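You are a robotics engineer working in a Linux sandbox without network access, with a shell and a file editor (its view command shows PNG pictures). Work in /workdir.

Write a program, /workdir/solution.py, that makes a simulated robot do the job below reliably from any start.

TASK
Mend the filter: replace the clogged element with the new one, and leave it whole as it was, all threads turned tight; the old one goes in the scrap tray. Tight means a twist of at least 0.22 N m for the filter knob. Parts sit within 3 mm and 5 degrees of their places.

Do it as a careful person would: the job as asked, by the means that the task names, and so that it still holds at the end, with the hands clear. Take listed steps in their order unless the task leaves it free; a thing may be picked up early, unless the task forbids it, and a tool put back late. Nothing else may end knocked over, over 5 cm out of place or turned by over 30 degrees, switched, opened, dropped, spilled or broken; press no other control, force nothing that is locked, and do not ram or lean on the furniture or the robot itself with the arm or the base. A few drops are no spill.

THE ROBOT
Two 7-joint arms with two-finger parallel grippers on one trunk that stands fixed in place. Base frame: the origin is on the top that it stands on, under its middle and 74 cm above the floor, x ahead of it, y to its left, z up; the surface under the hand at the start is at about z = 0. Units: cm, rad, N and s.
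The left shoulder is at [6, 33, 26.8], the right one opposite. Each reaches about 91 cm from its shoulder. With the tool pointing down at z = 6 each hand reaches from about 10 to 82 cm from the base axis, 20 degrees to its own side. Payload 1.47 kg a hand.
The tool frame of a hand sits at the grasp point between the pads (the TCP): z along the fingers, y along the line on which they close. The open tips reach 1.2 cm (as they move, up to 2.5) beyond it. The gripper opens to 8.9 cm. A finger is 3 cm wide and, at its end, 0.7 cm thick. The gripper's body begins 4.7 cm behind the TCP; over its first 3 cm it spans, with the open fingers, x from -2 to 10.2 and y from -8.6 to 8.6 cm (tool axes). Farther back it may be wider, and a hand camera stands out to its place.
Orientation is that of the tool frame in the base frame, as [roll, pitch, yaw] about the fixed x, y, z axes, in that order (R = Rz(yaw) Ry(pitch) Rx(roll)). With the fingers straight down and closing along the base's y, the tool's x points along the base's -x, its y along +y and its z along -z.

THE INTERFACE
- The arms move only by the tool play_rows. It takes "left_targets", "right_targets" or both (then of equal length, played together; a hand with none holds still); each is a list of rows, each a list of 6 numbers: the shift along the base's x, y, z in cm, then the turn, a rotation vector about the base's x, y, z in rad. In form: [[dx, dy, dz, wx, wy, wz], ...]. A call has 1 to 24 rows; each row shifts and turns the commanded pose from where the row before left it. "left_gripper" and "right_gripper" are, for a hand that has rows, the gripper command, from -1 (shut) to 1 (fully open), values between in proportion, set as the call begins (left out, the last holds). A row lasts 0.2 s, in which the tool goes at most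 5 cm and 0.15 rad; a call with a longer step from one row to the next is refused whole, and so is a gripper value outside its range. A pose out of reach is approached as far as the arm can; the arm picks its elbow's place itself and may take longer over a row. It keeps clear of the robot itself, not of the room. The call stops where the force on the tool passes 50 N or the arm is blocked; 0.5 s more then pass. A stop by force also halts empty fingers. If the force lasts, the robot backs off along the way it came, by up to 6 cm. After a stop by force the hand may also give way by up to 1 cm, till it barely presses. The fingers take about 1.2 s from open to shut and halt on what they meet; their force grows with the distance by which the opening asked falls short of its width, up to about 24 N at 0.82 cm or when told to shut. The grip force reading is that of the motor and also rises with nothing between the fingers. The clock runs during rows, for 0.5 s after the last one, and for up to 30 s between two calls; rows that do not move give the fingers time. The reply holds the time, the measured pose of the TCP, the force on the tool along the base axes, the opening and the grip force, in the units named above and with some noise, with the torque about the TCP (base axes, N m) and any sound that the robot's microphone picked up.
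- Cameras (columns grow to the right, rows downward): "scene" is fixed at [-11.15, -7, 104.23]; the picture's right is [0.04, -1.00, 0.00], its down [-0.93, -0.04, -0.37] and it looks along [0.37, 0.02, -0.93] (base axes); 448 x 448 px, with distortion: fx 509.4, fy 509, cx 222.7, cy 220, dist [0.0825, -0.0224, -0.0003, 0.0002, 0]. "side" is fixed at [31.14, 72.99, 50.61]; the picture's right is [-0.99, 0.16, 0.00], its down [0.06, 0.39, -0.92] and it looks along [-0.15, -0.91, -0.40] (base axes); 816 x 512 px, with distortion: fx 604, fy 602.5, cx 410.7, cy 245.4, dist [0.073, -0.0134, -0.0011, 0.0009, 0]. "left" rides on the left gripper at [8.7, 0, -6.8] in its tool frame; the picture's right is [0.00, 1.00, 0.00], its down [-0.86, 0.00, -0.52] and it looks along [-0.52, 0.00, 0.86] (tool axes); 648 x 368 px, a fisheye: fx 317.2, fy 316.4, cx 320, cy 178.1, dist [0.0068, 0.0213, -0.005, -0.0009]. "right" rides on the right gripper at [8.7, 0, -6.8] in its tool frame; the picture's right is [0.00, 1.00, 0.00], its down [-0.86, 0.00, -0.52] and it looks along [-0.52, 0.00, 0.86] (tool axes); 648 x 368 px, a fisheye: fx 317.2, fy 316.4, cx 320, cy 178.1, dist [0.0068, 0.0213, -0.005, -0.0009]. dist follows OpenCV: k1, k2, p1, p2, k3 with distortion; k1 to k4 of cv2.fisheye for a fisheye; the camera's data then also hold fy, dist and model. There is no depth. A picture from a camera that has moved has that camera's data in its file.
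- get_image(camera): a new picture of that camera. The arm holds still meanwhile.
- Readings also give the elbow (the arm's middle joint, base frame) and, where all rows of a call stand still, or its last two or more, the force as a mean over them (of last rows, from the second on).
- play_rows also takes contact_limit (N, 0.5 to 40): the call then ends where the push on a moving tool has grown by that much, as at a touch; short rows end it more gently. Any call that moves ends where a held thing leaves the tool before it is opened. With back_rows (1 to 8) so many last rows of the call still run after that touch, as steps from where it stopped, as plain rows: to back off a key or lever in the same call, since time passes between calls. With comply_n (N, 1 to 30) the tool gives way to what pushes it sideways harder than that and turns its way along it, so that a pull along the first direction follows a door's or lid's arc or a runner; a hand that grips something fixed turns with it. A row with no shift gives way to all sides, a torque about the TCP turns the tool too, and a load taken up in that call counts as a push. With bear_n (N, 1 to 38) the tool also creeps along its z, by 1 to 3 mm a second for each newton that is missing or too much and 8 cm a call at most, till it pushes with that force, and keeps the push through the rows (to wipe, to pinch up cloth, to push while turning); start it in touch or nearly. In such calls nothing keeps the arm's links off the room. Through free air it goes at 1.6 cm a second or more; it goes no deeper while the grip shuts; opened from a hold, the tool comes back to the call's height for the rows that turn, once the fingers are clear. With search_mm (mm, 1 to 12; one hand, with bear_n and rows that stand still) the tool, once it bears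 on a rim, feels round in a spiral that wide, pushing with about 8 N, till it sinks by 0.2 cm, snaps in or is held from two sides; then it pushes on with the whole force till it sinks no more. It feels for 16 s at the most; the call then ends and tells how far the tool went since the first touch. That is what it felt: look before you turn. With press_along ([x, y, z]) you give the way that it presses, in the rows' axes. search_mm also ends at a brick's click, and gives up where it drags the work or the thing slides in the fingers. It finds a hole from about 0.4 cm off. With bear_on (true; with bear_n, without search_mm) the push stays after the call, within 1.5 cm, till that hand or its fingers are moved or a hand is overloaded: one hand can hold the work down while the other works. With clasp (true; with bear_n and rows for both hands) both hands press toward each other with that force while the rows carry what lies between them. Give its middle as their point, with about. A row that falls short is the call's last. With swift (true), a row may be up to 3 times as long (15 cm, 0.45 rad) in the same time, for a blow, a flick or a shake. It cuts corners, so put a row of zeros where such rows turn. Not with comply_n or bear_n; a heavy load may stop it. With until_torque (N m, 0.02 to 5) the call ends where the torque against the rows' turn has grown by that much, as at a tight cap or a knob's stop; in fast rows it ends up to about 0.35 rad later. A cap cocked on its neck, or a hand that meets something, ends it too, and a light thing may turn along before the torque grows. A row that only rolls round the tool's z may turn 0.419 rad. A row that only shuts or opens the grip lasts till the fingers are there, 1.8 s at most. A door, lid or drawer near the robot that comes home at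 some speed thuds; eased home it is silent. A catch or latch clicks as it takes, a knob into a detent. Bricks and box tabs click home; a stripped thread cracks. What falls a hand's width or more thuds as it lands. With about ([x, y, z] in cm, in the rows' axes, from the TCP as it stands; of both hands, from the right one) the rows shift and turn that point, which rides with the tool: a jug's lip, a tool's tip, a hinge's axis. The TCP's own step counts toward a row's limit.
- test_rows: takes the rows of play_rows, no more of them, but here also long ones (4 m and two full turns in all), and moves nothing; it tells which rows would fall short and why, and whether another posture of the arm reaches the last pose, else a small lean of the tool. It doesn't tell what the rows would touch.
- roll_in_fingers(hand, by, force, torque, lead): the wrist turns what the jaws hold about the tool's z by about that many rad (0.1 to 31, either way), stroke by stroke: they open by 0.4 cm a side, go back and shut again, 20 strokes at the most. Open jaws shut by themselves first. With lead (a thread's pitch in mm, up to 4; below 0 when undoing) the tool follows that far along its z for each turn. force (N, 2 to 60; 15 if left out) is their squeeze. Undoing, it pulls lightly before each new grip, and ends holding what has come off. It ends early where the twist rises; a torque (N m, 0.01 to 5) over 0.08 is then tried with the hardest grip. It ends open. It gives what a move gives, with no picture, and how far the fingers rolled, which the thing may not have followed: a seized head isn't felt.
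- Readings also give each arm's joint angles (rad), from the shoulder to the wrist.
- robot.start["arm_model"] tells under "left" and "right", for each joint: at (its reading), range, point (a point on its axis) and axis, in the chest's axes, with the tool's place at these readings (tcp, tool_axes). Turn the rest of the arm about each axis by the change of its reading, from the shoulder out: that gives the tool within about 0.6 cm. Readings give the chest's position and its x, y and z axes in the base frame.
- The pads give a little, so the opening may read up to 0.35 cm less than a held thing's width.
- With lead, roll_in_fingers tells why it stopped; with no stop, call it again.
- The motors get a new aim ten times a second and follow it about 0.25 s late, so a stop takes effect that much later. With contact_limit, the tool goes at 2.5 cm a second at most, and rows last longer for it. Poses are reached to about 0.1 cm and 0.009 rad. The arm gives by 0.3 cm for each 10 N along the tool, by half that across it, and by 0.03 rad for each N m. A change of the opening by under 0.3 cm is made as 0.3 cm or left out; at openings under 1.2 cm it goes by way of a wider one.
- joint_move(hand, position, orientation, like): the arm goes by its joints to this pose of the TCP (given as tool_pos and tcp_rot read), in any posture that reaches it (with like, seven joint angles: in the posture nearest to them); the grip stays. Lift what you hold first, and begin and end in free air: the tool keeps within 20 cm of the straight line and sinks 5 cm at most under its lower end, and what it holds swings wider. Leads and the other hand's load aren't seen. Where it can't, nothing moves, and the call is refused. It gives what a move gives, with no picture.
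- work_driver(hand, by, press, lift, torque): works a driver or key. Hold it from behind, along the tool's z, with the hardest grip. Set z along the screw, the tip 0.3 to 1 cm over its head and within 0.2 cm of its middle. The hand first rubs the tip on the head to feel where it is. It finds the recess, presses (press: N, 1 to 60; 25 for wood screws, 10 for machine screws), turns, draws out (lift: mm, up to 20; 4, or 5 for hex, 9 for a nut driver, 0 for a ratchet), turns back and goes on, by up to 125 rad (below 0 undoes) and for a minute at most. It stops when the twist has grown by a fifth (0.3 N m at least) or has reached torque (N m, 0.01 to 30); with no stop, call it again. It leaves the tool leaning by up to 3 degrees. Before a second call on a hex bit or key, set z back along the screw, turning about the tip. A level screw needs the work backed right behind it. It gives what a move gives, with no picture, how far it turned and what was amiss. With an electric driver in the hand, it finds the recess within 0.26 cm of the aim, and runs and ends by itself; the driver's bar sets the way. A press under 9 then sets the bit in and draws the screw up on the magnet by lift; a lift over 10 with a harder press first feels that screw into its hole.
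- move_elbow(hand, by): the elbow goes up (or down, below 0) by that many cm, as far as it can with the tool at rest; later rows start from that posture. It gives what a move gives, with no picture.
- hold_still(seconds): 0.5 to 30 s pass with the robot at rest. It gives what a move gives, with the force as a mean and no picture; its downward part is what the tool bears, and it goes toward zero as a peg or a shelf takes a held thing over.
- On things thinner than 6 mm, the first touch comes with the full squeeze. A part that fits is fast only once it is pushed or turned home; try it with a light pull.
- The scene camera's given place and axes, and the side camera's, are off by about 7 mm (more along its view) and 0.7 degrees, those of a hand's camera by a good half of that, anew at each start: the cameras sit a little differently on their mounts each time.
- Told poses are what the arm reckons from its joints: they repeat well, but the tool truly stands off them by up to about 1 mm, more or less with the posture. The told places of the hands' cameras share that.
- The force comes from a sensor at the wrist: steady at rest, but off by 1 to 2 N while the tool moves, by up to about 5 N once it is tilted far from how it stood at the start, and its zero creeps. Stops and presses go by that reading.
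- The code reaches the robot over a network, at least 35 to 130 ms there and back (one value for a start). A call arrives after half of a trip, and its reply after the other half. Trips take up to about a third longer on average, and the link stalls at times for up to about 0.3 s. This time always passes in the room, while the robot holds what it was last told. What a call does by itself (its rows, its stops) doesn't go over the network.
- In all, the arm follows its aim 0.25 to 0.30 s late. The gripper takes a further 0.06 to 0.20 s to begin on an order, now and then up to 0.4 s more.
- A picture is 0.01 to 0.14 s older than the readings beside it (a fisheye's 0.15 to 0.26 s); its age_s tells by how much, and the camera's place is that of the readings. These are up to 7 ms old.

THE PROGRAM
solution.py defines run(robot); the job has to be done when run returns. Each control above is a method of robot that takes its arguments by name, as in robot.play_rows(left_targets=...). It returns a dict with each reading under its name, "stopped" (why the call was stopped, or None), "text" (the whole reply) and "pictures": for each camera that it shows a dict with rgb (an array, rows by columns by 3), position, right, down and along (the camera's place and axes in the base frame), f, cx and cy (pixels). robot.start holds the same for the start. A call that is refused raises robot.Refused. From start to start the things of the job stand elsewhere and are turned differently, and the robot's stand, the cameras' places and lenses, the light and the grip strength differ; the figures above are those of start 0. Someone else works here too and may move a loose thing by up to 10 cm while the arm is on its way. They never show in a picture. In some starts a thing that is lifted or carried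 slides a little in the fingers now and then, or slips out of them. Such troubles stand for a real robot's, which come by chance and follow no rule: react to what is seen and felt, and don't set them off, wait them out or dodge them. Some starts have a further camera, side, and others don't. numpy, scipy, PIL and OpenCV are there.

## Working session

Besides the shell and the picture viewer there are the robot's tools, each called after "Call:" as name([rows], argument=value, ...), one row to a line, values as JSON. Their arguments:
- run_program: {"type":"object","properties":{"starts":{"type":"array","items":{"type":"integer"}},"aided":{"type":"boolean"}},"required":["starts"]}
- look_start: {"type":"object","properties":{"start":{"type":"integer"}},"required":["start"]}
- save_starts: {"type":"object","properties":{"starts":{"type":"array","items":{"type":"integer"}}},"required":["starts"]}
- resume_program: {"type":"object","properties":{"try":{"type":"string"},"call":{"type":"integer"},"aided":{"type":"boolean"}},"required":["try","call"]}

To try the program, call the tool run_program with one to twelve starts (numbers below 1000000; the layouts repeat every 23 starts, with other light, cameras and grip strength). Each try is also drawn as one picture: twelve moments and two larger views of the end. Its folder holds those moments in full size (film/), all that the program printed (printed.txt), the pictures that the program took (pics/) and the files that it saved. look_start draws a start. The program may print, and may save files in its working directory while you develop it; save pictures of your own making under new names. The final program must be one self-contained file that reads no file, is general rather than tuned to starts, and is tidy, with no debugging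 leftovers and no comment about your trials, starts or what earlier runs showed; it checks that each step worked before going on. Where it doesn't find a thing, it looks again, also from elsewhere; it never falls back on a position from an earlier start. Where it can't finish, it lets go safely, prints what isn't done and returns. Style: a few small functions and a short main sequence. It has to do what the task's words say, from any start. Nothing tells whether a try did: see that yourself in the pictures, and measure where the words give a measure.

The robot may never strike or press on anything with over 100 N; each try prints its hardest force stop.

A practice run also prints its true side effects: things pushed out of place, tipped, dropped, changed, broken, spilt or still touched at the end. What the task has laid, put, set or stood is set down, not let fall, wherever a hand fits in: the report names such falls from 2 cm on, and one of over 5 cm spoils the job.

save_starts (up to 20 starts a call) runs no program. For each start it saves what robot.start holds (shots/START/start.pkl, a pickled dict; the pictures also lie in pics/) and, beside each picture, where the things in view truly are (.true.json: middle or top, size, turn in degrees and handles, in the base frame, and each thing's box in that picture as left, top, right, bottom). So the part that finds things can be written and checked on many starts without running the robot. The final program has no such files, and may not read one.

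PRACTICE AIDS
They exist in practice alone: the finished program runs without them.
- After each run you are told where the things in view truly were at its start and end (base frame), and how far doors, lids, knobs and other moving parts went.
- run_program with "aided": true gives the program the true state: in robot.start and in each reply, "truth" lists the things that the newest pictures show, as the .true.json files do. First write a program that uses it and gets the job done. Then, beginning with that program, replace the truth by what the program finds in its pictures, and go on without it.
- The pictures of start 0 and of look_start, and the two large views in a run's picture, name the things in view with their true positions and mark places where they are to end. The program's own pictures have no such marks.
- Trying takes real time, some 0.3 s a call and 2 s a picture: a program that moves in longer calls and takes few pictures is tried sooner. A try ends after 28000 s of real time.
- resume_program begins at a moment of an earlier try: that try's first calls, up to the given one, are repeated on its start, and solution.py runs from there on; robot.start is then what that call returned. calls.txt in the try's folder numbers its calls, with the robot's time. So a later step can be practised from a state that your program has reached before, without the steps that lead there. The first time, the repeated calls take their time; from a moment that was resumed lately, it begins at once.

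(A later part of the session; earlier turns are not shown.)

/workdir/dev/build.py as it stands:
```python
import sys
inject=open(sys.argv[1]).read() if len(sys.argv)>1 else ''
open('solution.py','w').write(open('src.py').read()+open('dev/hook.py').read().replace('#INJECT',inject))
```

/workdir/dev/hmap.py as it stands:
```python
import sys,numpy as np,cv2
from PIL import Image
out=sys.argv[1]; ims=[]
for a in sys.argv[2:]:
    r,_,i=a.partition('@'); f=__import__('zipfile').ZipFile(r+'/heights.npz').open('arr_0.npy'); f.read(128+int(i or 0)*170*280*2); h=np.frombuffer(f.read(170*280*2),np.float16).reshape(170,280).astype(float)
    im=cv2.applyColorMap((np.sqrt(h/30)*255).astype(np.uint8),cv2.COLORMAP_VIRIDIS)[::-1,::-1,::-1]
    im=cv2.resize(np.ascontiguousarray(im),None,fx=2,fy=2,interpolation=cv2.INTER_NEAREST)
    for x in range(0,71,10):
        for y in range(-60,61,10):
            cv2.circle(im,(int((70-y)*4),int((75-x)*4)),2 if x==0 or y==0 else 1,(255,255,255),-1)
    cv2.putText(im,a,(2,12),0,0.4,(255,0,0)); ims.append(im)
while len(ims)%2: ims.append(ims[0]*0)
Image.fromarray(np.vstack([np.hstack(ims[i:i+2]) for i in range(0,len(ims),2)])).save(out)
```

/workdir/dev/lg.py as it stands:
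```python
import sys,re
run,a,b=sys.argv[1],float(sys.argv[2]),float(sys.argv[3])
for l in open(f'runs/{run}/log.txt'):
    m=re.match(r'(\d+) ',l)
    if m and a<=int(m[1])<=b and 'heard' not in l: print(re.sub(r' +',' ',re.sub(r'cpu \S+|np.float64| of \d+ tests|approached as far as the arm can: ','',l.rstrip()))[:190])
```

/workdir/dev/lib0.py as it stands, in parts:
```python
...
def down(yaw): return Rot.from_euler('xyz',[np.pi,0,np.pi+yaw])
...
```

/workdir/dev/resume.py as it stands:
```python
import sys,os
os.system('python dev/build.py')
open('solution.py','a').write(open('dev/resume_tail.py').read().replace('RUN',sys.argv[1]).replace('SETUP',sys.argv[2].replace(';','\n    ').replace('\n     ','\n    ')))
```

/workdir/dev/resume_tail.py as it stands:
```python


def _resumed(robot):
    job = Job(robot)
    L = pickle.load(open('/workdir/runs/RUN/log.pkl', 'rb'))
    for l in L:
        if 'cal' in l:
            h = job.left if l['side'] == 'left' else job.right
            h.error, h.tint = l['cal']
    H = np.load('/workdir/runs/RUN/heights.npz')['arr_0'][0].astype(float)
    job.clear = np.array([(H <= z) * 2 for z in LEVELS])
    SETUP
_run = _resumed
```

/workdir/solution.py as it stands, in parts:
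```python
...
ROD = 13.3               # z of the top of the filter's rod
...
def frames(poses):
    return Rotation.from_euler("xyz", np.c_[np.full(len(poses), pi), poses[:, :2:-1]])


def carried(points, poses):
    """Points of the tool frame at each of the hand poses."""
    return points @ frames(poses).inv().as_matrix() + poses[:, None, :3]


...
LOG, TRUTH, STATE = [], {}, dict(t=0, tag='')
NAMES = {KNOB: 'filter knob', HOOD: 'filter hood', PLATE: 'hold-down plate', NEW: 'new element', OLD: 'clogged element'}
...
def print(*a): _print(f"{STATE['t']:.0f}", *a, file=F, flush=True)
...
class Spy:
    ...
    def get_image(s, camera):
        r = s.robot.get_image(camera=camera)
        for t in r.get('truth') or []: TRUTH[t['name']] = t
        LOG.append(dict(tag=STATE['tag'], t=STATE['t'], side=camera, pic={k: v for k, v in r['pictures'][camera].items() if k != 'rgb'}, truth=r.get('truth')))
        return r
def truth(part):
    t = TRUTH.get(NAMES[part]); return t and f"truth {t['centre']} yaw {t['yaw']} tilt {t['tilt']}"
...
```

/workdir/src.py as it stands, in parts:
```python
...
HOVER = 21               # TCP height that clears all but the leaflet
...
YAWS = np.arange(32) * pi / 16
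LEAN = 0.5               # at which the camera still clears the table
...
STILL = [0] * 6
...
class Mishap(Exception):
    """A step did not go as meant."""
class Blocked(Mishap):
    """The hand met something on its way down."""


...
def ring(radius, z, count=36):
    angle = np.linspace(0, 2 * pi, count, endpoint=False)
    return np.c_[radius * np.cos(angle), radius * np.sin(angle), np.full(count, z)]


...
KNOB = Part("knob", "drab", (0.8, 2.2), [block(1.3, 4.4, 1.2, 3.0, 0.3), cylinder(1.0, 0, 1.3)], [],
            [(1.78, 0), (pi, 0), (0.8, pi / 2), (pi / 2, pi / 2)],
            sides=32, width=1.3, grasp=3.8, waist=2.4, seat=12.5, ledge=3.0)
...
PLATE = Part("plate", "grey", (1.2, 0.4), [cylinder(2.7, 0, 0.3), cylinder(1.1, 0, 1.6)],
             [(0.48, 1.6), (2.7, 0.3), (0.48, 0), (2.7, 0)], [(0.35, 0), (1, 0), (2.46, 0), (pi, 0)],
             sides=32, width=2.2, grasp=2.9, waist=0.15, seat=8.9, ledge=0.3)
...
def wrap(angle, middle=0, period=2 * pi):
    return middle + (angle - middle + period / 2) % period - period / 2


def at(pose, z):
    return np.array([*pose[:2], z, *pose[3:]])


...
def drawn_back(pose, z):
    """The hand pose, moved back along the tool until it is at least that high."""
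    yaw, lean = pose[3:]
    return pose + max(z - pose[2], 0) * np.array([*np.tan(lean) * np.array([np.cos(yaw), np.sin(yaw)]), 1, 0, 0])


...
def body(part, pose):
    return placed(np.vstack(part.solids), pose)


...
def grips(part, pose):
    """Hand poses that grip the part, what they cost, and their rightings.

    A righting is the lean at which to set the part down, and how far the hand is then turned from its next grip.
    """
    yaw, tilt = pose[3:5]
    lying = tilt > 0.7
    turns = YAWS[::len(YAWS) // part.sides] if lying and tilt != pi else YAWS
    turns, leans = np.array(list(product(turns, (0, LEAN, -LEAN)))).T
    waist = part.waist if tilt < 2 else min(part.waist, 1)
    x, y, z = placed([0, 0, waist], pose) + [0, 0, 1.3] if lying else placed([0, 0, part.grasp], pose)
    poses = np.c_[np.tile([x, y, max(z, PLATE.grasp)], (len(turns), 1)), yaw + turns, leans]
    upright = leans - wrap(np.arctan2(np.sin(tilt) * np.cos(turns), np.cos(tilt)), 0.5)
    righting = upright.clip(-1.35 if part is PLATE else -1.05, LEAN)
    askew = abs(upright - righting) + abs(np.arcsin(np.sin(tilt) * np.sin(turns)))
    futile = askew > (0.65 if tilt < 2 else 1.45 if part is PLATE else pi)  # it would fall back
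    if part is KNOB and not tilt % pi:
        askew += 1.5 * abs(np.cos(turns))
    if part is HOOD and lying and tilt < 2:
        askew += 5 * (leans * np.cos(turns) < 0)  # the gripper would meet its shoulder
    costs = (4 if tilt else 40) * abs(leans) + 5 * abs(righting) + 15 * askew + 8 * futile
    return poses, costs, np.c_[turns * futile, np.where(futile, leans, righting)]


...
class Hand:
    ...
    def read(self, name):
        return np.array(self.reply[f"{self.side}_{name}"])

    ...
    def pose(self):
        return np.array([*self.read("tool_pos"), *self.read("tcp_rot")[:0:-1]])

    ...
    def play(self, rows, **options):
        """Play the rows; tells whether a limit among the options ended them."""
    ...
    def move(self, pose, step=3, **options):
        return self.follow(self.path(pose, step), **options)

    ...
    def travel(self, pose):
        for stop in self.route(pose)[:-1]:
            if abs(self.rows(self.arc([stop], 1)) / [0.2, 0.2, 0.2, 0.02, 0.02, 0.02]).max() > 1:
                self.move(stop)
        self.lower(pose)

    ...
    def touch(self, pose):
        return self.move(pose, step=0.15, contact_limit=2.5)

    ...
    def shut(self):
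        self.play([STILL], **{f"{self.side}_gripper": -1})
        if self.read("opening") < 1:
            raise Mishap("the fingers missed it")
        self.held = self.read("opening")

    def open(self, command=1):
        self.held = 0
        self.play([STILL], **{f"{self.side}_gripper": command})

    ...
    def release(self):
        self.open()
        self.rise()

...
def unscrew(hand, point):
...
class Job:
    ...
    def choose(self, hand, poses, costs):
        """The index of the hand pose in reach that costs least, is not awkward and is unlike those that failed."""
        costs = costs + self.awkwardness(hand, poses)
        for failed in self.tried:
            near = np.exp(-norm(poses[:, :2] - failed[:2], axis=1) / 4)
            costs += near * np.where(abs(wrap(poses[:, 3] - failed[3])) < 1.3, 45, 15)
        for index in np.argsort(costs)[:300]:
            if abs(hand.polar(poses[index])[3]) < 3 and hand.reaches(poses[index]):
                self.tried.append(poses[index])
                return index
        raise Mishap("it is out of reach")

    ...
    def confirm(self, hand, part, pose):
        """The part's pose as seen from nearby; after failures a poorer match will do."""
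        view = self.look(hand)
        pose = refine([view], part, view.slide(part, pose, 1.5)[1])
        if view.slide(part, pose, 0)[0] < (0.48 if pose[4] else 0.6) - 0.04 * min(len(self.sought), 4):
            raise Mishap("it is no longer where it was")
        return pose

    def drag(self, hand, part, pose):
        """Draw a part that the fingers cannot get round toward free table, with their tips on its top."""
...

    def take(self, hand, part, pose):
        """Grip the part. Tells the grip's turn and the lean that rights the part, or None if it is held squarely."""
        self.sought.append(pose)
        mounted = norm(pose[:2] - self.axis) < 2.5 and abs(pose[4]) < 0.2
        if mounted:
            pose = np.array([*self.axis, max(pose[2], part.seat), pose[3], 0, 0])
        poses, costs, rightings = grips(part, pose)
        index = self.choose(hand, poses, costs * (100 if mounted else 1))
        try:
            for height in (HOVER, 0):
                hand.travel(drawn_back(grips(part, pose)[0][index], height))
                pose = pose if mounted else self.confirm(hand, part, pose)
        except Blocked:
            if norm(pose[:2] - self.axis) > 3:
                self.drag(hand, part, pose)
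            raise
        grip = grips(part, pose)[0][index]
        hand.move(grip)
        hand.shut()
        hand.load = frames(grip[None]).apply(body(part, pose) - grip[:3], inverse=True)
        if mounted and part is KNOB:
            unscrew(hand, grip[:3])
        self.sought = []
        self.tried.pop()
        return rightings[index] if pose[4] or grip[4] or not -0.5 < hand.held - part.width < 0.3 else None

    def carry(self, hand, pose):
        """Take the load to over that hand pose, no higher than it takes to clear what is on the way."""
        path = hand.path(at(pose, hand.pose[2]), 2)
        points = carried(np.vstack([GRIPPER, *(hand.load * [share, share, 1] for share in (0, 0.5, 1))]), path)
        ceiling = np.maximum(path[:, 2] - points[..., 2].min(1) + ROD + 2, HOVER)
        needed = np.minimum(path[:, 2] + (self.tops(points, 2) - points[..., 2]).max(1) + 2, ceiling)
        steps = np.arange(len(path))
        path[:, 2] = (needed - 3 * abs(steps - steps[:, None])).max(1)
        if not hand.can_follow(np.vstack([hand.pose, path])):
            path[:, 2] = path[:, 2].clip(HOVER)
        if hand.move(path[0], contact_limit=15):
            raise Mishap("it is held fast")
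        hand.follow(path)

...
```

```bash
cd /workdir; python dev/hmap.py v/a.png runs/040_start61@40 runs/040_start72@43 runs/040_start51@24 runs/040_start51@34; ls runs/040_start61/film runs/040_start72/film runs/040_start51/film | tr '\n' ' '; awk '$2>1278 && $2<1380' runs/040_start61/calls.txt | awk '{printf "%s:%s%s ", $1, $2, ($4=="play_rows"?"":substr($4,1,1))}'
```

```text
runs/040_start51/film: 00_0s.png 01_81s.png 02_165s.png 03_261s.png 04_522s.png 05_810s.png 06_1121s.png 07_1531s.png 08_2116s.png 09_2471s.png 10_2886s.png 11_3340s.png  runs/040_start61/film: 00_0s.png 01_54s.png 02_101s.png 03_160s.png 04_263s.png 05_424s.png 06_714s.png 07_881s.png 08_1091s.png 09_1348s.png 10_1660s.png 11_1988s.png  runs/040_start72/film: 00_0s.png 01_56s.png 02_130s.png 03_203s.png 04_409s.png 05_649s.png 06_898s.png 07_1108s.png 08_1518s.png 09_1870s.png 10_2423s.png 11_2654s.png 800:1285.7 801:1289.8 802:1291.6m 803:1293.6 804:1298.5 805:1299.8m 806:1305.1 807:1307.0 808:1307.1t 809:1307.1t 810:1314.1 811:1314.8 812:1315.7m 813:1317.0 814:1319.8 815:1324.7 816:1325.5m 817:1330.8 818:1332.8 819:1332.8t 820:1332.9t 821:1337.9 822:1339.1 823:1339.9m 824:1341.2 825:1343.2 826:1347.6 827:1348.4m 828:1352.3 829:1354.3 830:1354.3t 831:1354.4t 832:1359.4 833:1367.4 834:1368.7m 835:1370.5 836:1371.2 837:1373.2 838:1377.2 839:1378.3m 
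```

View /workdir/v/a.png

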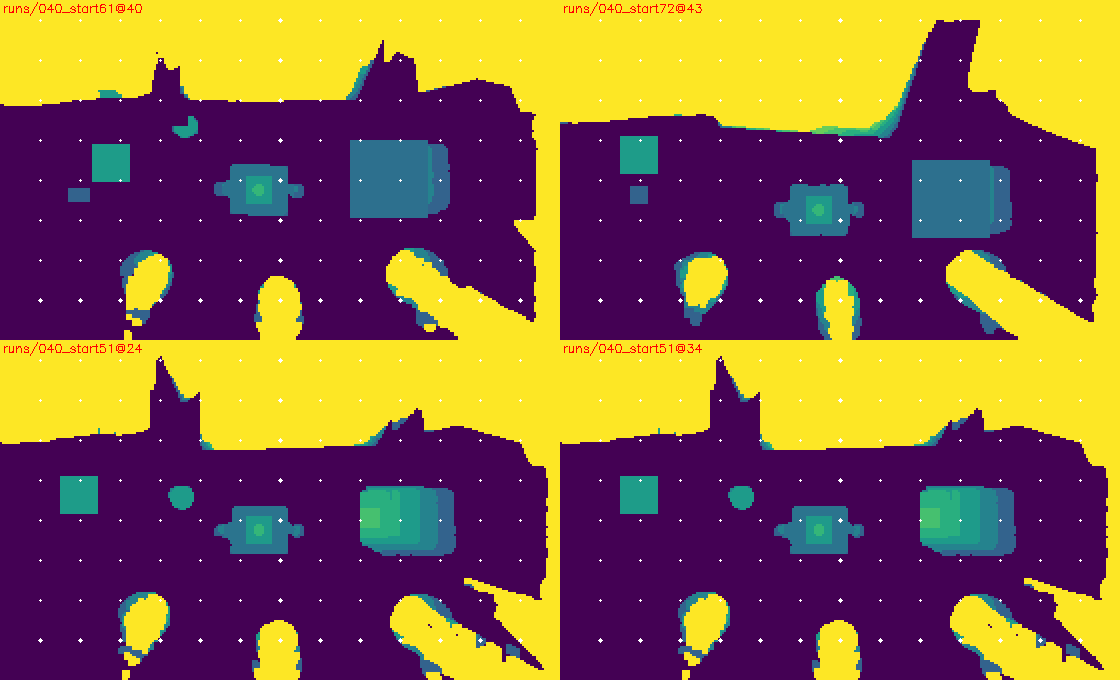

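```bash
cd /workdir; python dev/lg.py 030_start68 0 300 | grep -v "pull\|carry"; awk '$2>255 && $2<300' runs/030_start68/calls.txt | awk '{printf "%s:%s%s ", $1, $2, ($4=="play_rows"?"":substr($4,1,1))}'
```

```text
52 calibrate knob [32.26 -4.88 6.29] error [ 0.13 -0.11 0.04] [-0.22 0.06 0.02] truth [32.3, -5.0, 14.0] yaw -90.0 tilt 0
52 choose [32.26 -4.88 16.3 11. 0. ] twist -0.60 7
211 take knob True held 1.29 at [32.28 -4.9 17.05 0.6 -0. ]
211 choose [20. 8. 3.8 4.71 0. ] twist -0.51 1
222 touch True z 3.90 to 1.50
226 choose [32.26 -4.88 13.65 11.59 0. ] twist -0.01 2
235 take hood True held 3.51 at [32.24 -4.88 13.63 -0.98 0. ]
235 choose [30. 16. 10.25 5.5 0. ] twist -0.17 1
247 touch True z 10.26 to 1.50
251 choose [32.26 -4.88 11.8 11.59 0. ] twist -0.01 2
261 take plate True held 2.16 at [32.24 -4.93 11.75 -0.98 0. ]
261 choose [32. 34. 2.9 0. 0. ] twist -0.04 1
274 touch True z 2.87 to 1.50
151:257.9 152:258.7 153:260.7 154:260.8t 155:260.9t 156:264.1 157:269.7 158:270.6 159:274.3 160:276.1 161:278.1 162:279.0 163:280.9 164:281.0t 165:284.0 166:284.1g 167:284.3t 168:286.1 169:286.2g 170:286.3t 171:289.5 172:289.6g 173:289.8t 174:293.7 175:293.8g 176:293.9t 177:297.2 178:297.2g 179:297.4t 
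```

```bash
cd /workdir; cp src.py dev/src_v10.py; cat > dev/t_flip.py <<'E'

def flip_test(job):
    h = job.left
    def state(tag):
        h.robot.get_image(camera='left'); print('   STATE', tag, h.pose, h.read('force'), h.read('opening'), truth(PLATE)); return TRUTH[NAMES[PLATE]]
    h.release()
    for trial, (lean, bear, far) in enumerate(TRIALS):
        t = state('begin')
        if t['tilt'] < 20:
            h.travel(np.array([*t['centre'][:2], 2.9, 1.57, 0.5])); h.shut()
            h.travel(np.array([32, 36, 5, -1.57, -1.05])); h.touch(at(h.pose, 1.5)); h.release()
            h.travel(np.array([32, 36, 21, 0, 0])); t = state('inverted')
            if t['tilt'] < 160: continue
        h.travel(np.array([*t['centre'][:2], 2.9, 1.57, 0.5])); h.shut()
        h.travel(np.array([32, 36, 5.5, -1.57, lean])); state('above'); h.touch(at(h.pose, 1.5)); state(f'touch {lean} {bear} {far}')
        yaw = h.pose[3]
        for _ in range(2):
            h.play([[-far / 8 * np.cos(yaw), -far / 8 * np.sin(yaw), 0, 0, 0, 0]] * 4, bear_n=bear, press_along=[0, 0, -1]); state('pivot')
        h.release(); h.travel(np.array([32, 36, 21, 0, 0]))
    state('end')
TRIALS = [(-1.05, 8, 2), (-0.8, 8, 2.6), (-1.05, 15, 2), (-0.8, 15, 2.6)]
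E
python dev/resume.py 030_start68 "flip_test(job)"; cat dev/t_flip.py >> solution.py
```

```text
(no output)
```

Call:
resume_program(try="030_start68", call=159, aided=true)

```text
start 68: the program ran to its end; ended at 509 s after 98 calls; force stops 0; side effects: none; picture: runs/041_start68/film.png
truly, at the start (base frame, cm): new element middle [41.5, 19.5, 2.8], turned -10.0 degrees; hold-down plate middle [32.3, -5.0, 9.7], turned -90.0 degrees; filter hood middle [32.3, -5.0, 7.9], turned -90.0 degrees; filter knob middle [32.3, -5.0, 14.0], turned -90.0 degrees; clogged element middle [32.3, -5.0, 6.2], turned -90.0 degrees; tray top [35.8, -38.0, 0.4], turned -90.0 degrees; leaflet middle [56.3, -13.4, 13.3], turned -87.0 degrees; scrap tray middle [35.8, -38.0, 1.8], turned -90.0 degrees
truly, at the end (base frame, cm): new element middle [41.5, 19.5, 2.8], turned -10.0 degrees; hold-down plate middle [32.1, 34.2, 0.8], turned -158.0 degrees; filter hood middle [30.1, 15.9, 4.5], turned -79.0 degrees; filter knob middle [20.0, 7.9, 1.5], turned 90.0 degrees; clogged element middle [32.3, -5.0, 6.2], turned -90.0 degrees; tray top [35.8, -38.0, 0.4], turned -90.0 degrees; tool box lid middle [65.2, 42.0, 16.7], turned to -0.0 degrees (shut 0.0, open 105.0); scrap tray middle [35.8, -38.0, 1.8], turned -90.0 degrees; tool box middle [65.3, 42.0, 6.2], turned -87.0 degrees
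truly, parts that move: tool box lid turns from 0 (shut) to 105 (open) degrees: -0 at the start, -0 to -0 on the way, -0 at the end
```

```bash
cd /workdir; python dev/lg.py 041_start68 0 9999; tail -5 runs/041_start68/log.txt
```

```text
279 STATE begin [32.04 34.04 20.98 0. 0. ] [ 0. -0.2 0.1] 8.88 truth [32.1, 34.0, 0.8] yaw -33.0 tilt 0
313 touch True z 2.78 to 1.50
322 STATE inverted [31.94 36.03 21.07 -0. 0. ] [-0.3 -0.8 -0.4] 8.88 truth [32.0, 36.2, 0.8] yaw -157.0 tilt 180
352 STATE above [32. 36.04 5.54 -1.56 -1.05] [-0.3 -0.4 -1.4] 4.95 truth [32.1, 33.9, 5.6] yaw 1.0 tilt 92
358 touch True z 2.48 to 1.50
358 STATE touch -1.05 8 2 [32.01 36.05 2.48 -1.57 -1.05] [-0.7 -0.3 -0.3] 4.95 truth [32.1, 33.9, 2.5] yaw 1.0 tilt 92
359 STATE pivot [31.97 36.87 2.44 -1.57 -1.06] [-1. -2.9 6.3] 4.95 truth [32.1, 34.8, 2.5] yaw 1.0 tilt 91
360 STATE pivot [32.01 37.84 2.45 -1.57 -1.06] [-0.2 -2.8 6.2] 4.95 truth [32.1, 35.7, 2.5] yaw 1.0 tilt 91
369 STATE begin [31.95 35.98 21.03 -0. 0. ] [ 0.6 -0.1 -0.3] 8.88 truth [32.1, 33.2, 0.8] yaw 23.0 tilt 180
399 STATE above [31.94 36. 5.55 -1.57 -0.8 ] [-0.5 -0.4 -1.8] 4.95 truth [32.0, 34.0, 5.0] yaw -174.0 tilt 106
404 touch True z 2.81 to 1.50
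404 STATE touch -0.8 8 2.6 [31.98 35.99 2.81 -1.57 -0.8 ] [-0.4 0.3 -0.1] 4.95 truth [32.1, 33.9, 2.3] yaw -174.0 tilt 106
406 STATE pivot [31.99 37.13 2.77 -1.57 -0.8 ] [-0.1 -3. 5.6] 4.95 truth [32.1, 35.1, 2.3] yaw -174.0 tilt 106
407 STATE pivot [31.97 38.41 2.77 -1.57 -0.8 ] [-0.8 -2.7 6.9] 4.95 truth [32.0, 36.4, 2.3] yaw -174.0 tilt 106
416 STATE begin [32. 36.05 21.04 0. 0. ] [ 0.3 0.1 -0.1] 8.88 truth [32.0, 34.6, 0.8] yaw -158.0 tilt 180
446 STATE above [32. 35.9 5.54 -1.57 -1.05] [-0.5 -0.4 -1.5] 4.95 truth [32.0, 33.7, 5.5] yaw 1.0 tilt 92
451 touch True z 2.52 to 1.50
451 STATE touch -1.05 15 2 [32.03 35.92 2.52 -1.56 -1.05] [ 0.2 -0.2 -0.3] 4.95 truth [32.1, 33.8, 2.5] yaw 0.0 tilt 91
453 STATE pivot [32.06 36.6 2.47 -1.57 -1.07] [-0.4 -5.4 13.5] 4.95 truth [32.1, 34.4, 2.5] yaw 0.0 tilt 90
454 STATE pivot [32.02 37.55 2.47 -1.58 -1.07] [ 0.3 -6.4 16.4] 4.95 truth [32.1, 35.4, 2.5] yaw 0.0 tilt 89
463 STATE begin [32. 36.08 20.95 -0.01 -0. ] [ 0.4 -0.1 -0.3] 8.88 truth [32.1, 32.8, 0.8] yaw 22.0 tilt 180
493 STATE above [31.97 35.94 5.35 -1.58 -0.8 ] [-0.2 0. -1.6] 4.95 truth [32.0, 33.9, 4.9] yaw -174.0 tilt 106
498 touch True z 2.74 to 1.50
498 STATE touch -0.8 15 2.6 [32. 35.94 2.74 -1.58 -0.8 ] [-0.2 -0.8 -0.3] 4.95 truth [32.1, 33.9, 2.3] yaw -174.0 tilt 106
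499 STATE pivot [32.06 37.03 2.7 -1.58 -0.81] [ 0.4 -6.1 12.9] 4.95 truth [32.1, 34.9, 2.3] yaw -174.0 tilt 105
501 STATE pivot [32.07 38.26 2.71 -1.58 -0.81] [-0.3 -5.2 13. ] 4.95 truth [32.1, 36.2, 2.3] yaw -174.0 tilt 105
509 STATE end [32.02 36.04 21.03 -0. -0. ] [ 0.6 -0.7 -0.2] 8.88 truth [32.1, 34.2, 0.8] yaw -158.0 tilt 180
509 torques [] 0
509 END 103 MB
499    STATE pivot [32.06 37.03  2.7  -1.58 -0.81] [ 0.4 -6.1 12.9] 4.95 truth [32.1, 34.9, 2.3] yaw -174.0 tilt 105
501    STATE pivot [32.07 38.26  2.71 -1.58 -0.81] [-0.3 -5.2 13. ] 4.95 truth [32.1, 36.2, 2.3] yaw -174.0 tilt 105
509    STATE end [32.02 36.04 21.03 -0.   -0.  ] [ 0.6 -0.7 -0.2] 8.88 truth [32.1, 34.2, 0.8] yaw -158.0 tilt 180
509 torques [] 0
509 END 103 MB
```

```bash
cd /workdir; cat > dev/t_flip.py <<'E'

def flip_test(job):
    h = job.left; axis = np.array([32.26, -4.88])
    def state(tag):
        h.robot.get_image(camera='left'); print('   STATE', tag, h.pose, h.read('force'), h.read('opening'), truth(PLATE)); return TRUTH[NAMES[PLATE]]
    h.release()
    for trial, (pick, lean, depth) in enumerate(TRIALS):
      try:
        t = state('begin')
        if t['tilt'] < 20:
            h.travel(np.array([*t['centre'][:2], 2.9, 1.57, 0.5])); h.shut()
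            h.travel(np.array([32, 36, 5, -1.57, -1.05])); h.touch(at(h.pose, 1.5)); h.release()
            h.travel(np.array([32, 36, 21, 0, 0])); t = state('inverted')
            if t['tilt'] < 160: continue
        grip = np.array([*t['centre'][:2], 2.9, 1.57, pick]); h.travel(grip); h.shut()
        hinge = frames(grip[None]).apply([[0, 0, -1.45]], inverse=True)
        pose = np.array([0, 0, 0, -1.57, lean]); c = np.array([np.cos(pose[3]), np.sin(pose[3]), 0]) * np.sign(pick - lean)
        pose[:3] = [*axis, ROD + depth] + 3.5 * c - carried(hinge, pose[None])[0, 0]
        h.travel(pose); state(f'start {pick} {lean} {depth}')
        for _ in range(6):
            h.play([[*(-0.25 * c), 0, 0, 0]] * 4, contact_limit=35); state('flap')
        h.travel(np.array([32, 36, 5.5, -1.57, np.clip(lean, -0.5, 0.5)])); h.touch(at(h.pose, 1.5)); state('touch')
        h.release(); h.travel(np.array([32, 36, 21, 0, 0]))
      except Mishap as m:
        print('MISHAP', m); h.release(); h.travel(np.array([32, 16, 30, 0, 0]))
    state('end')
TRIALS = [(0.5, -0.8, 1.9), (0.5, -0.5, 1.6), (-0.5, 0.5, 1.6), (0, -1.05, 1.7)]
E
python dev/resume.py 030_start68 "flip_test(job)"; cat dev/t_flip.py >> solution.py
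```

```text
(no output)
```

Call:
resume_program(try="030_start68", call=159, aided=true)

```text
start 68: the program ran to its end; ended at 644 s after 168 calls; force stops 0; side effects: none; picture: runs/042_start68/film.png
truly, at the start (base frame, cm): new element middle [41.5, 19.5, 2.8], turned -10.0 degrees; hold-down plate middle [32.3, -5.0, 9.7], turned -90.0 degrees; filter hood middle [32.3, -5.0, 7.9], turned -90.0 degrees; filter knob middle [32.3, -5.0, 14.0], turned -90.0 degrees; clogged element middle [32.3, -5.0, 6.2], turned -90.0 degrees; tray top [35.8, -38.0, 0.4], turned -90.0 degrees; leaflet middle [56.3, -13.4, 13.3], turned -87.0 degrees; scrap tray middle [35.8, -38.0, 1.8], turned -90.0 degrees
truly, at the end (base frame, cm): new element middle [41.5, 19.5, 2.8], turned -10.0 degrees; hold-down plate middle [32.1, 34.3, 0.8], turned -158.0 degrees; filter hood middle [30.1, 15.9, 4.5], turned -79.0 degrees; filter knob middle [20.0, 7.9, 1.5], turned 90.0 degrees; clogged element middle [32.3, -5.0, 6.2], turned -90.0 degrees; tray top [35.8, -38.0, 0.4], turned -90.0 degrees; tool box lid middle [65.2, 42.0, 16.7], turned to -0.0 degrees (shut 0.0, open 105.0); scrap tray middle [35.8, -38.0, 1.8], turned -90.0 degrees; tool box middle [65.3, 42.0, 6.2], turned -87.0 degrees
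truly, parts that move: tool box lid turns from 0 (shut) to 105 (open) degrees: -0 at the start, -0 to -0 on the way, -0 at the end
```

```bash
cd /workdir; python dev/lg.py 042_start68 0 9999; tail -5 runs/042_start68/log.txt | grep -v STATE
```

```text
279 STATE begin [32.01 34.01 20.97 0. 0. ] [ 0.3 -0.4 0.2] 8.88 truth [32.1, 34.0, 0.8] yaw -33.0 tilt 0
314 touch True z 2.72 to 1.50
322 STATE inverted [31.95 36.01 21. 0. 0. ] [ 0.2 -0.5 -0.3] 8.88 truth [32.0, 36.4, 0.8] yaw -158.0 tilt 180
348 STATE start 0.5 -0.8 1.9 [32.17 -7.03 15.64 -1.57 -0.8 ] [-0.1 -0.4 -1.6] 4.95 truth [32.2, -9.2, 15.1] yaw 6.0 tilt 106
350 STATE flap [32.3 -6.01 15.62 -1.57 -0.8 ] [-0.4 -0.1 -1.7] 4.95 truth [32.3, -8.1, 15.1] yaw 6.0 tilt 106
351 STATE flap [32.28 -5.02 15.62 -1.57 -0.8 ] [-0.4 -0.3 -1.6] 4.95 truth [32.3, -7.2, 15.1] yaw 6.0 tilt 106
353 STATE flap [32.16 -4.5 15.67 -1.58 -0.81] [ 1.2 -11.4 -3.3] 4.95 truth [32.1, -6.6, 15.3] yaw 4.0 tilt 101
354 STATE flap [32.34 -3.15 15.9 -1.57 -0.81] [-0.3 -2.2 3.8] 5.01 truth [32.3, -4.8, 15.8] yaw -10.0 tilt 69
356 STATE flap [32.26 -1.97 15.6 -1.57 -0.8 ] [-0.5 0.1 -1.4] 5.01 truth [32.3, -3.6, 15.5] yaw -10.0 tilt 69
357 STATE flap [32.3 -1. 15.65 -1.57 -0.8 ] [-0.6 -0.5 -1.3] 5.01 truth [32.3, -2.6, 15.5] yaw -10.0 tilt 69
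373 touch True z 3.18 to 1.50
373 STATE touch [32.02 36.05 3.18 -1.57 -0.5 ] [-0.4 -0.1 0. ] 5.01 truth [32.1, 34.6, 2.5] yaw -3.0 tilt 86
381 STATE begin [32.11 35.97 21.02 0.01 0. ] [ 0.3 -0.4 -0.4] 8.88 truth [32.0, 31.9, 0.8] yaw 21.0 tilt 180
405 STATE start 0.5 -0.5 1.6 [32.26 -7.15 15.69 -1.57 -0.51] [-0.1 -0.3 -1.7] 4.95 truth [32.3, -9.0, 14.6] yaw -168.0 tilt 122
407 STATE flap [32.26 -6.08 15.72 -1.57 -0.51] [-0.2 -0.2 -1. ] 4.95 truth [32.2, -7.9, 14.6] yaw -168.0 tilt 122
408 STATE flap [32.16 -5.5 15.74 -1.57 -0.52] [ 1.5 -9.5 -3. ] 4.95 truth [32.1, -7.4, 14.6] yaw -168.0 tilt 122
410 STATE flap [32.18 -4.6 15.76 -1.58 -0.51] [ 0.9 -12.1 -3. ] 4.95 truth [32.2, -6.0, 15.2] yaw 178.0 tilt 86
411 STATE flap [32.26 -3.57 16. -1.57 -0.51] [-0.4 -8.3 2.8] 4.95 truth [32.3, -4.3, 15.5] yaw 165.0 tilt 50
413 STATE flap [32.27 -2.18 15.68 -1.57 -0.5 ] [ 0.2 -0.1 -1.3] 4.95 truth [32.3, -2.9, 15.2] yaw 165.0 tilt 50
414 STATE flap [32.28 -1.08 15.69 -1.57 -0.5 ] [-0.1 -0.1 -1.2] 4.95 truth [32.3, -1.8, 15.2] yaw 165.0 tilt 50
431 touch True z 2.93 to 1.50
431 STATE touch [32.01 35.95 2.93 -1.57 -0.5 ] [-0.1 -0.2 -0.1] 4.95 truth [32.1, 35.3, 2.4] yaw 165.0 tilt 50
438 STATE begin [32.1 36.08 20.99 0. 0. ] [ 0. -0.2 -0.3] 8.88 truth [32.1, 36.2, 0.8] yaw 157.0 tilt 0
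473 touch True z 2.48 to 1.50
481 STATE inverted [32.11 35.88 21.02 0. -0. ] [ 0.4 -0.2 -0.1] 8.85 truth [32.0, 36.6, 0.8] yaw 22.0 tilt 180
507 STATE start -0.5 0.5 1.6 [32.2 -2.58 15.57 -1.57 0.5 ] [ 0.9 0.1 -1.2] 4.95 truth [32.2, -0.8, 14.5] yaw -168.0 tilt 123
508 STATE flap [32.2 -3.63 15.6 -1.57 0.5 ] [ 0.6 0.1 -0.8] 4.95 truth [32.2, -1.9, 14.5] yaw -168.0 tilt 123
510 STATE flap [32.21 -4.37 15.62 -1.57 0.51] [-0.1 4.3 0.7] 4.95 truth [32.2, -2.6, 14.5] yaw -168.0 tilt 122
511 STATE flap [32.31 -5.06 15.55 -1.57 0.52] [0.6 8.9 1.5] 4.95 truth [32.3, -3.5, 14.8] yaw -176.0 tilt 98
513 STATE flap [32.3 -6.59 15.78 -1.57 0.51] [0.8 2.5 2.9] 4.95 truth [32.3, -6.1, 15.3] yaw 162.0 tilt 39
514 STATE flap [32.2 -7.61 15.65 -1.58 0.5 ] [ 0.5 -0.1 -1.1] 4.95 truth [32.2, -7.2, 15.2] yaw 162.0 tilt 37
516 STATE flap [32.21 -8.54 15.67 -1.58 0.5 ] [ 0.4 -0.1 -1. ] 4.95 truth [32.2, -8.1, 15.2] yaw 162.0 tilt 37
533 touch True z 2.70 to 1.50
533 STATE touch [32.06 36. 2.7 -1.57 0.5 ] [0.3 0.3 0.4] 4.95 truth [32.2, 36.5, 2.2] yaw 162.0 tilt 37
541 STATE begin [31.98 36.11 20.93 0. 0. ] [ 0. -0.6 -0.3] 8.88 truth [32.1, 36.2, 0.8] yaw 157.0 tilt 0
576 touch True z 2.70 to 1.50
584 STATE inverted [32.01 36. 21.01 0. 0. ] [ 0. -0.4 -0.1] 8.88 truth [32.1, 36.6, 0.8] yaw 22.0 tilt 180
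610 STATE start 0 -1.05 1.7 [32.17 -7.1 15.68 -1.56 -1.05] [-0.4 0.1 -1.4] 4.95 truth [32.2, -9.0, 14.8] yaw -168.0 tilt 120
612 STATE flap [32.17 -6.06 15.73 -1.57 -1.05] [-0.7 -0.1 -1.6] 4.95 truth [32.2, -8.0, 14.8] yaw -168.0 tilt 120
613 STATE flap [32.18 -5.27 15.83 -1.57 -1.05] [-1.5 -3.1 1.1] 4.95 truth [32.2, -7.2, 14.9] yaw -169.0 tilt 119
614 STATE flap [32.24 -4.09 15.67 -1.57 -1.05] [-0.2 0. -1.6] 4.95 truth [32.2, -6.0, 14.7] yaw -168.0 tilt 120
616 STATE flap [32.15 -3.11 15.69 -1.57 -1.05] [-0.3 -0.1 -1.3] 4.95 truth [32.2, -5.1, 14.8] yaw -168.0 tilt 120
618 STATE flap [32.17 -2.15 15.67 -1.57 -1.05] [-0.5 -0.3 -1.5] 4.95 truth [32.2, -4.1, 14.8] yaw -168.0 tilt 120
619 STATE flap [32.14 -1.06 15.69 -1.57 -1.05] [-0.3 -0.2 -0.9] 4.95 truth [32.2, -3.0, 14.8] yaw -168.0 tilt 120
635 touch True z 2.98 to 1.50
635 STATE touch [32.08 35.96 2.98 -1.58 -0.5 ] [-0.5 -0.1 0.3] 4.95 truth [32.2, 34.9, 1.2] yaw -160.0 tilt 151
643 STATE end [31.97 36.01 20.93 0. -0. ] [-0.3 0.3 -0.8] 8.88 truth [32.1, 34.3, 0.8] yaw -158.0 tilt 180
643 torques [] 0
643 END 104 MB
635 touch True z 2.98 to 1.50 
643 torques [] 0
643 END 104 MB
```

```bash
cd /workdir; python - <<'E'
s=open('src.py').read()
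def rep(a,b):
    global s
    assert s.count(a)==1,(s.count(a),a)
    s=s.replace(a,b)
rep('''    upright = leans - wrap(''','''    if part is PLATE and tilt == pi:
        return poses, 12 * (leans == 0), np.c_[0 * turns, -leans]
    upright = leans - wrap(''')
rep('upright.clip(-1.35 if part is PLATE else -1.05, LEAN)','upright.clip(-1.05, LEAN)')
rep('''    futile = askew > (0.65 if tilt < 2 else 1.45 if part is PLATE else pi)  # it would fall back
''','''    futile = (askew > 0.65) & (tilt < 2)  # it would fall back
''')
rep('''    """The hand met something on its way down."""''','''    """The hand cannot get to where it should."""''')
rep('raise Mishap("it is out of reach")','raise Blocked("it is out of reach")')
rep('''        self.play([STILL], **{f"{self.side}_gripper": -1})
        if self.read''','''        if self.play([STILL], **{f"{self.side}_gripper": -1}):
            raise Blocked("the fingers met something fixed")
        if self.read''')
a=s.index('    def take(self'); b=s.index('    def carry(self')
s=s[:a]+'''    def take(self, hand, part, pose):
        """Grip the part. Tells the grip's righting, or None if the part is held squarely."""
        self.sought.append(pose)
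        mounted = norm(pose[:2] - self.axis) < 2.5 and abs(pose[4]) < 0.2
        if mounted:
            pose = np.array([*self.axis, max(pose[2], part.seat), pose[3], 0, 0])
        poses, costs, rightings = grips(part, pose)
        try:
            index = self.choose(hand, poses, costs * (100 if mounted else 1))
            for height in (HOVER, 0):
                hand.travel(drawn_back(grips(part, pose)[0][index], height))
                pose = pose if mounted else self.confirm(hand, part, pose)
            grip = grips(part, pose)[0][index]
            hand.move(grip)
            hand.shut()
        except Blocked:
            if norm(pose[:2] - self.axis) > 3:
                self.drag(hand, part, pose)
            raise
        hand.load = frames(grip[None]).apply(body(part, pose) - grip[:3], inverse=True)
        self.sought = []
        self.tried.pop()
        if mounted and part is KNOB:
            unscrew(hand, grip[:3])
        if part is PLATE and pose[4] == pi and grip[4]:
            self.turn_over(hand, -grip[4])
        return rightings[index] if pose[4] or grip[4] or not -0.5 < hand.held - part.width < 0.3 else None

    def turn_over(self, hand, lean):
        """Draw the lower edge of the plate, which is held by its rim, across the rod so that it swivels."""
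        ways = np.sign(lean) * ring(1, 0, len(YAWS))
        poses = np.c_[[*self.axis, ROD + 2.1] - 2.3 * ways, YAWS, np.full(len(YAWS), lean)]
        index = self.choose(hand, poses, 0)
        hand.travel(poses[index])
        hand.play([[*0.25 * ways[index], 0, 0, 0]] * 24, contact_limit=30)

'''+s[b:]
open('src.py','w').write(s)
E
sed -n '/def drag/,/def take/p' src.py
```

```text
    def drag(self, hand, part, pose):
        """Draw a part that the fingers cannot get round toward free table, with their tips on its top."""
        points = body(part, pose)
        middle = (points.min(0) + points.max(0))[:2] / 2
        ways = ring(5, 0, 16)
        stops = middle + ways[:, :2] * np.array([0.4, 0.7, 1])[:, None, None]
        way = ways[sample(self.room(0), stops).sum(0).argmax()]
        poses = np.array([[*middle, points[:, 2].max() + TIPS, yaw, 0] for yaw in YAWS])
        hand.rise()
        start = poses[self.choose(hand, poses, self.awkwardness(hand, poses + [*way, 0, 0]))]
        hand.open(-1)
        hand.travel(at(start, start[2] + 2))
        hand.touch(at(start, TIPS + 1))
        hand.play([STILL] * 2 + [[*way / 12, 0, 0, 0]] * 12, bear_n=5, contact_limit=12)
        hand.rise()
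        self.sought = []

    def take(self, hand, part, pose):
```

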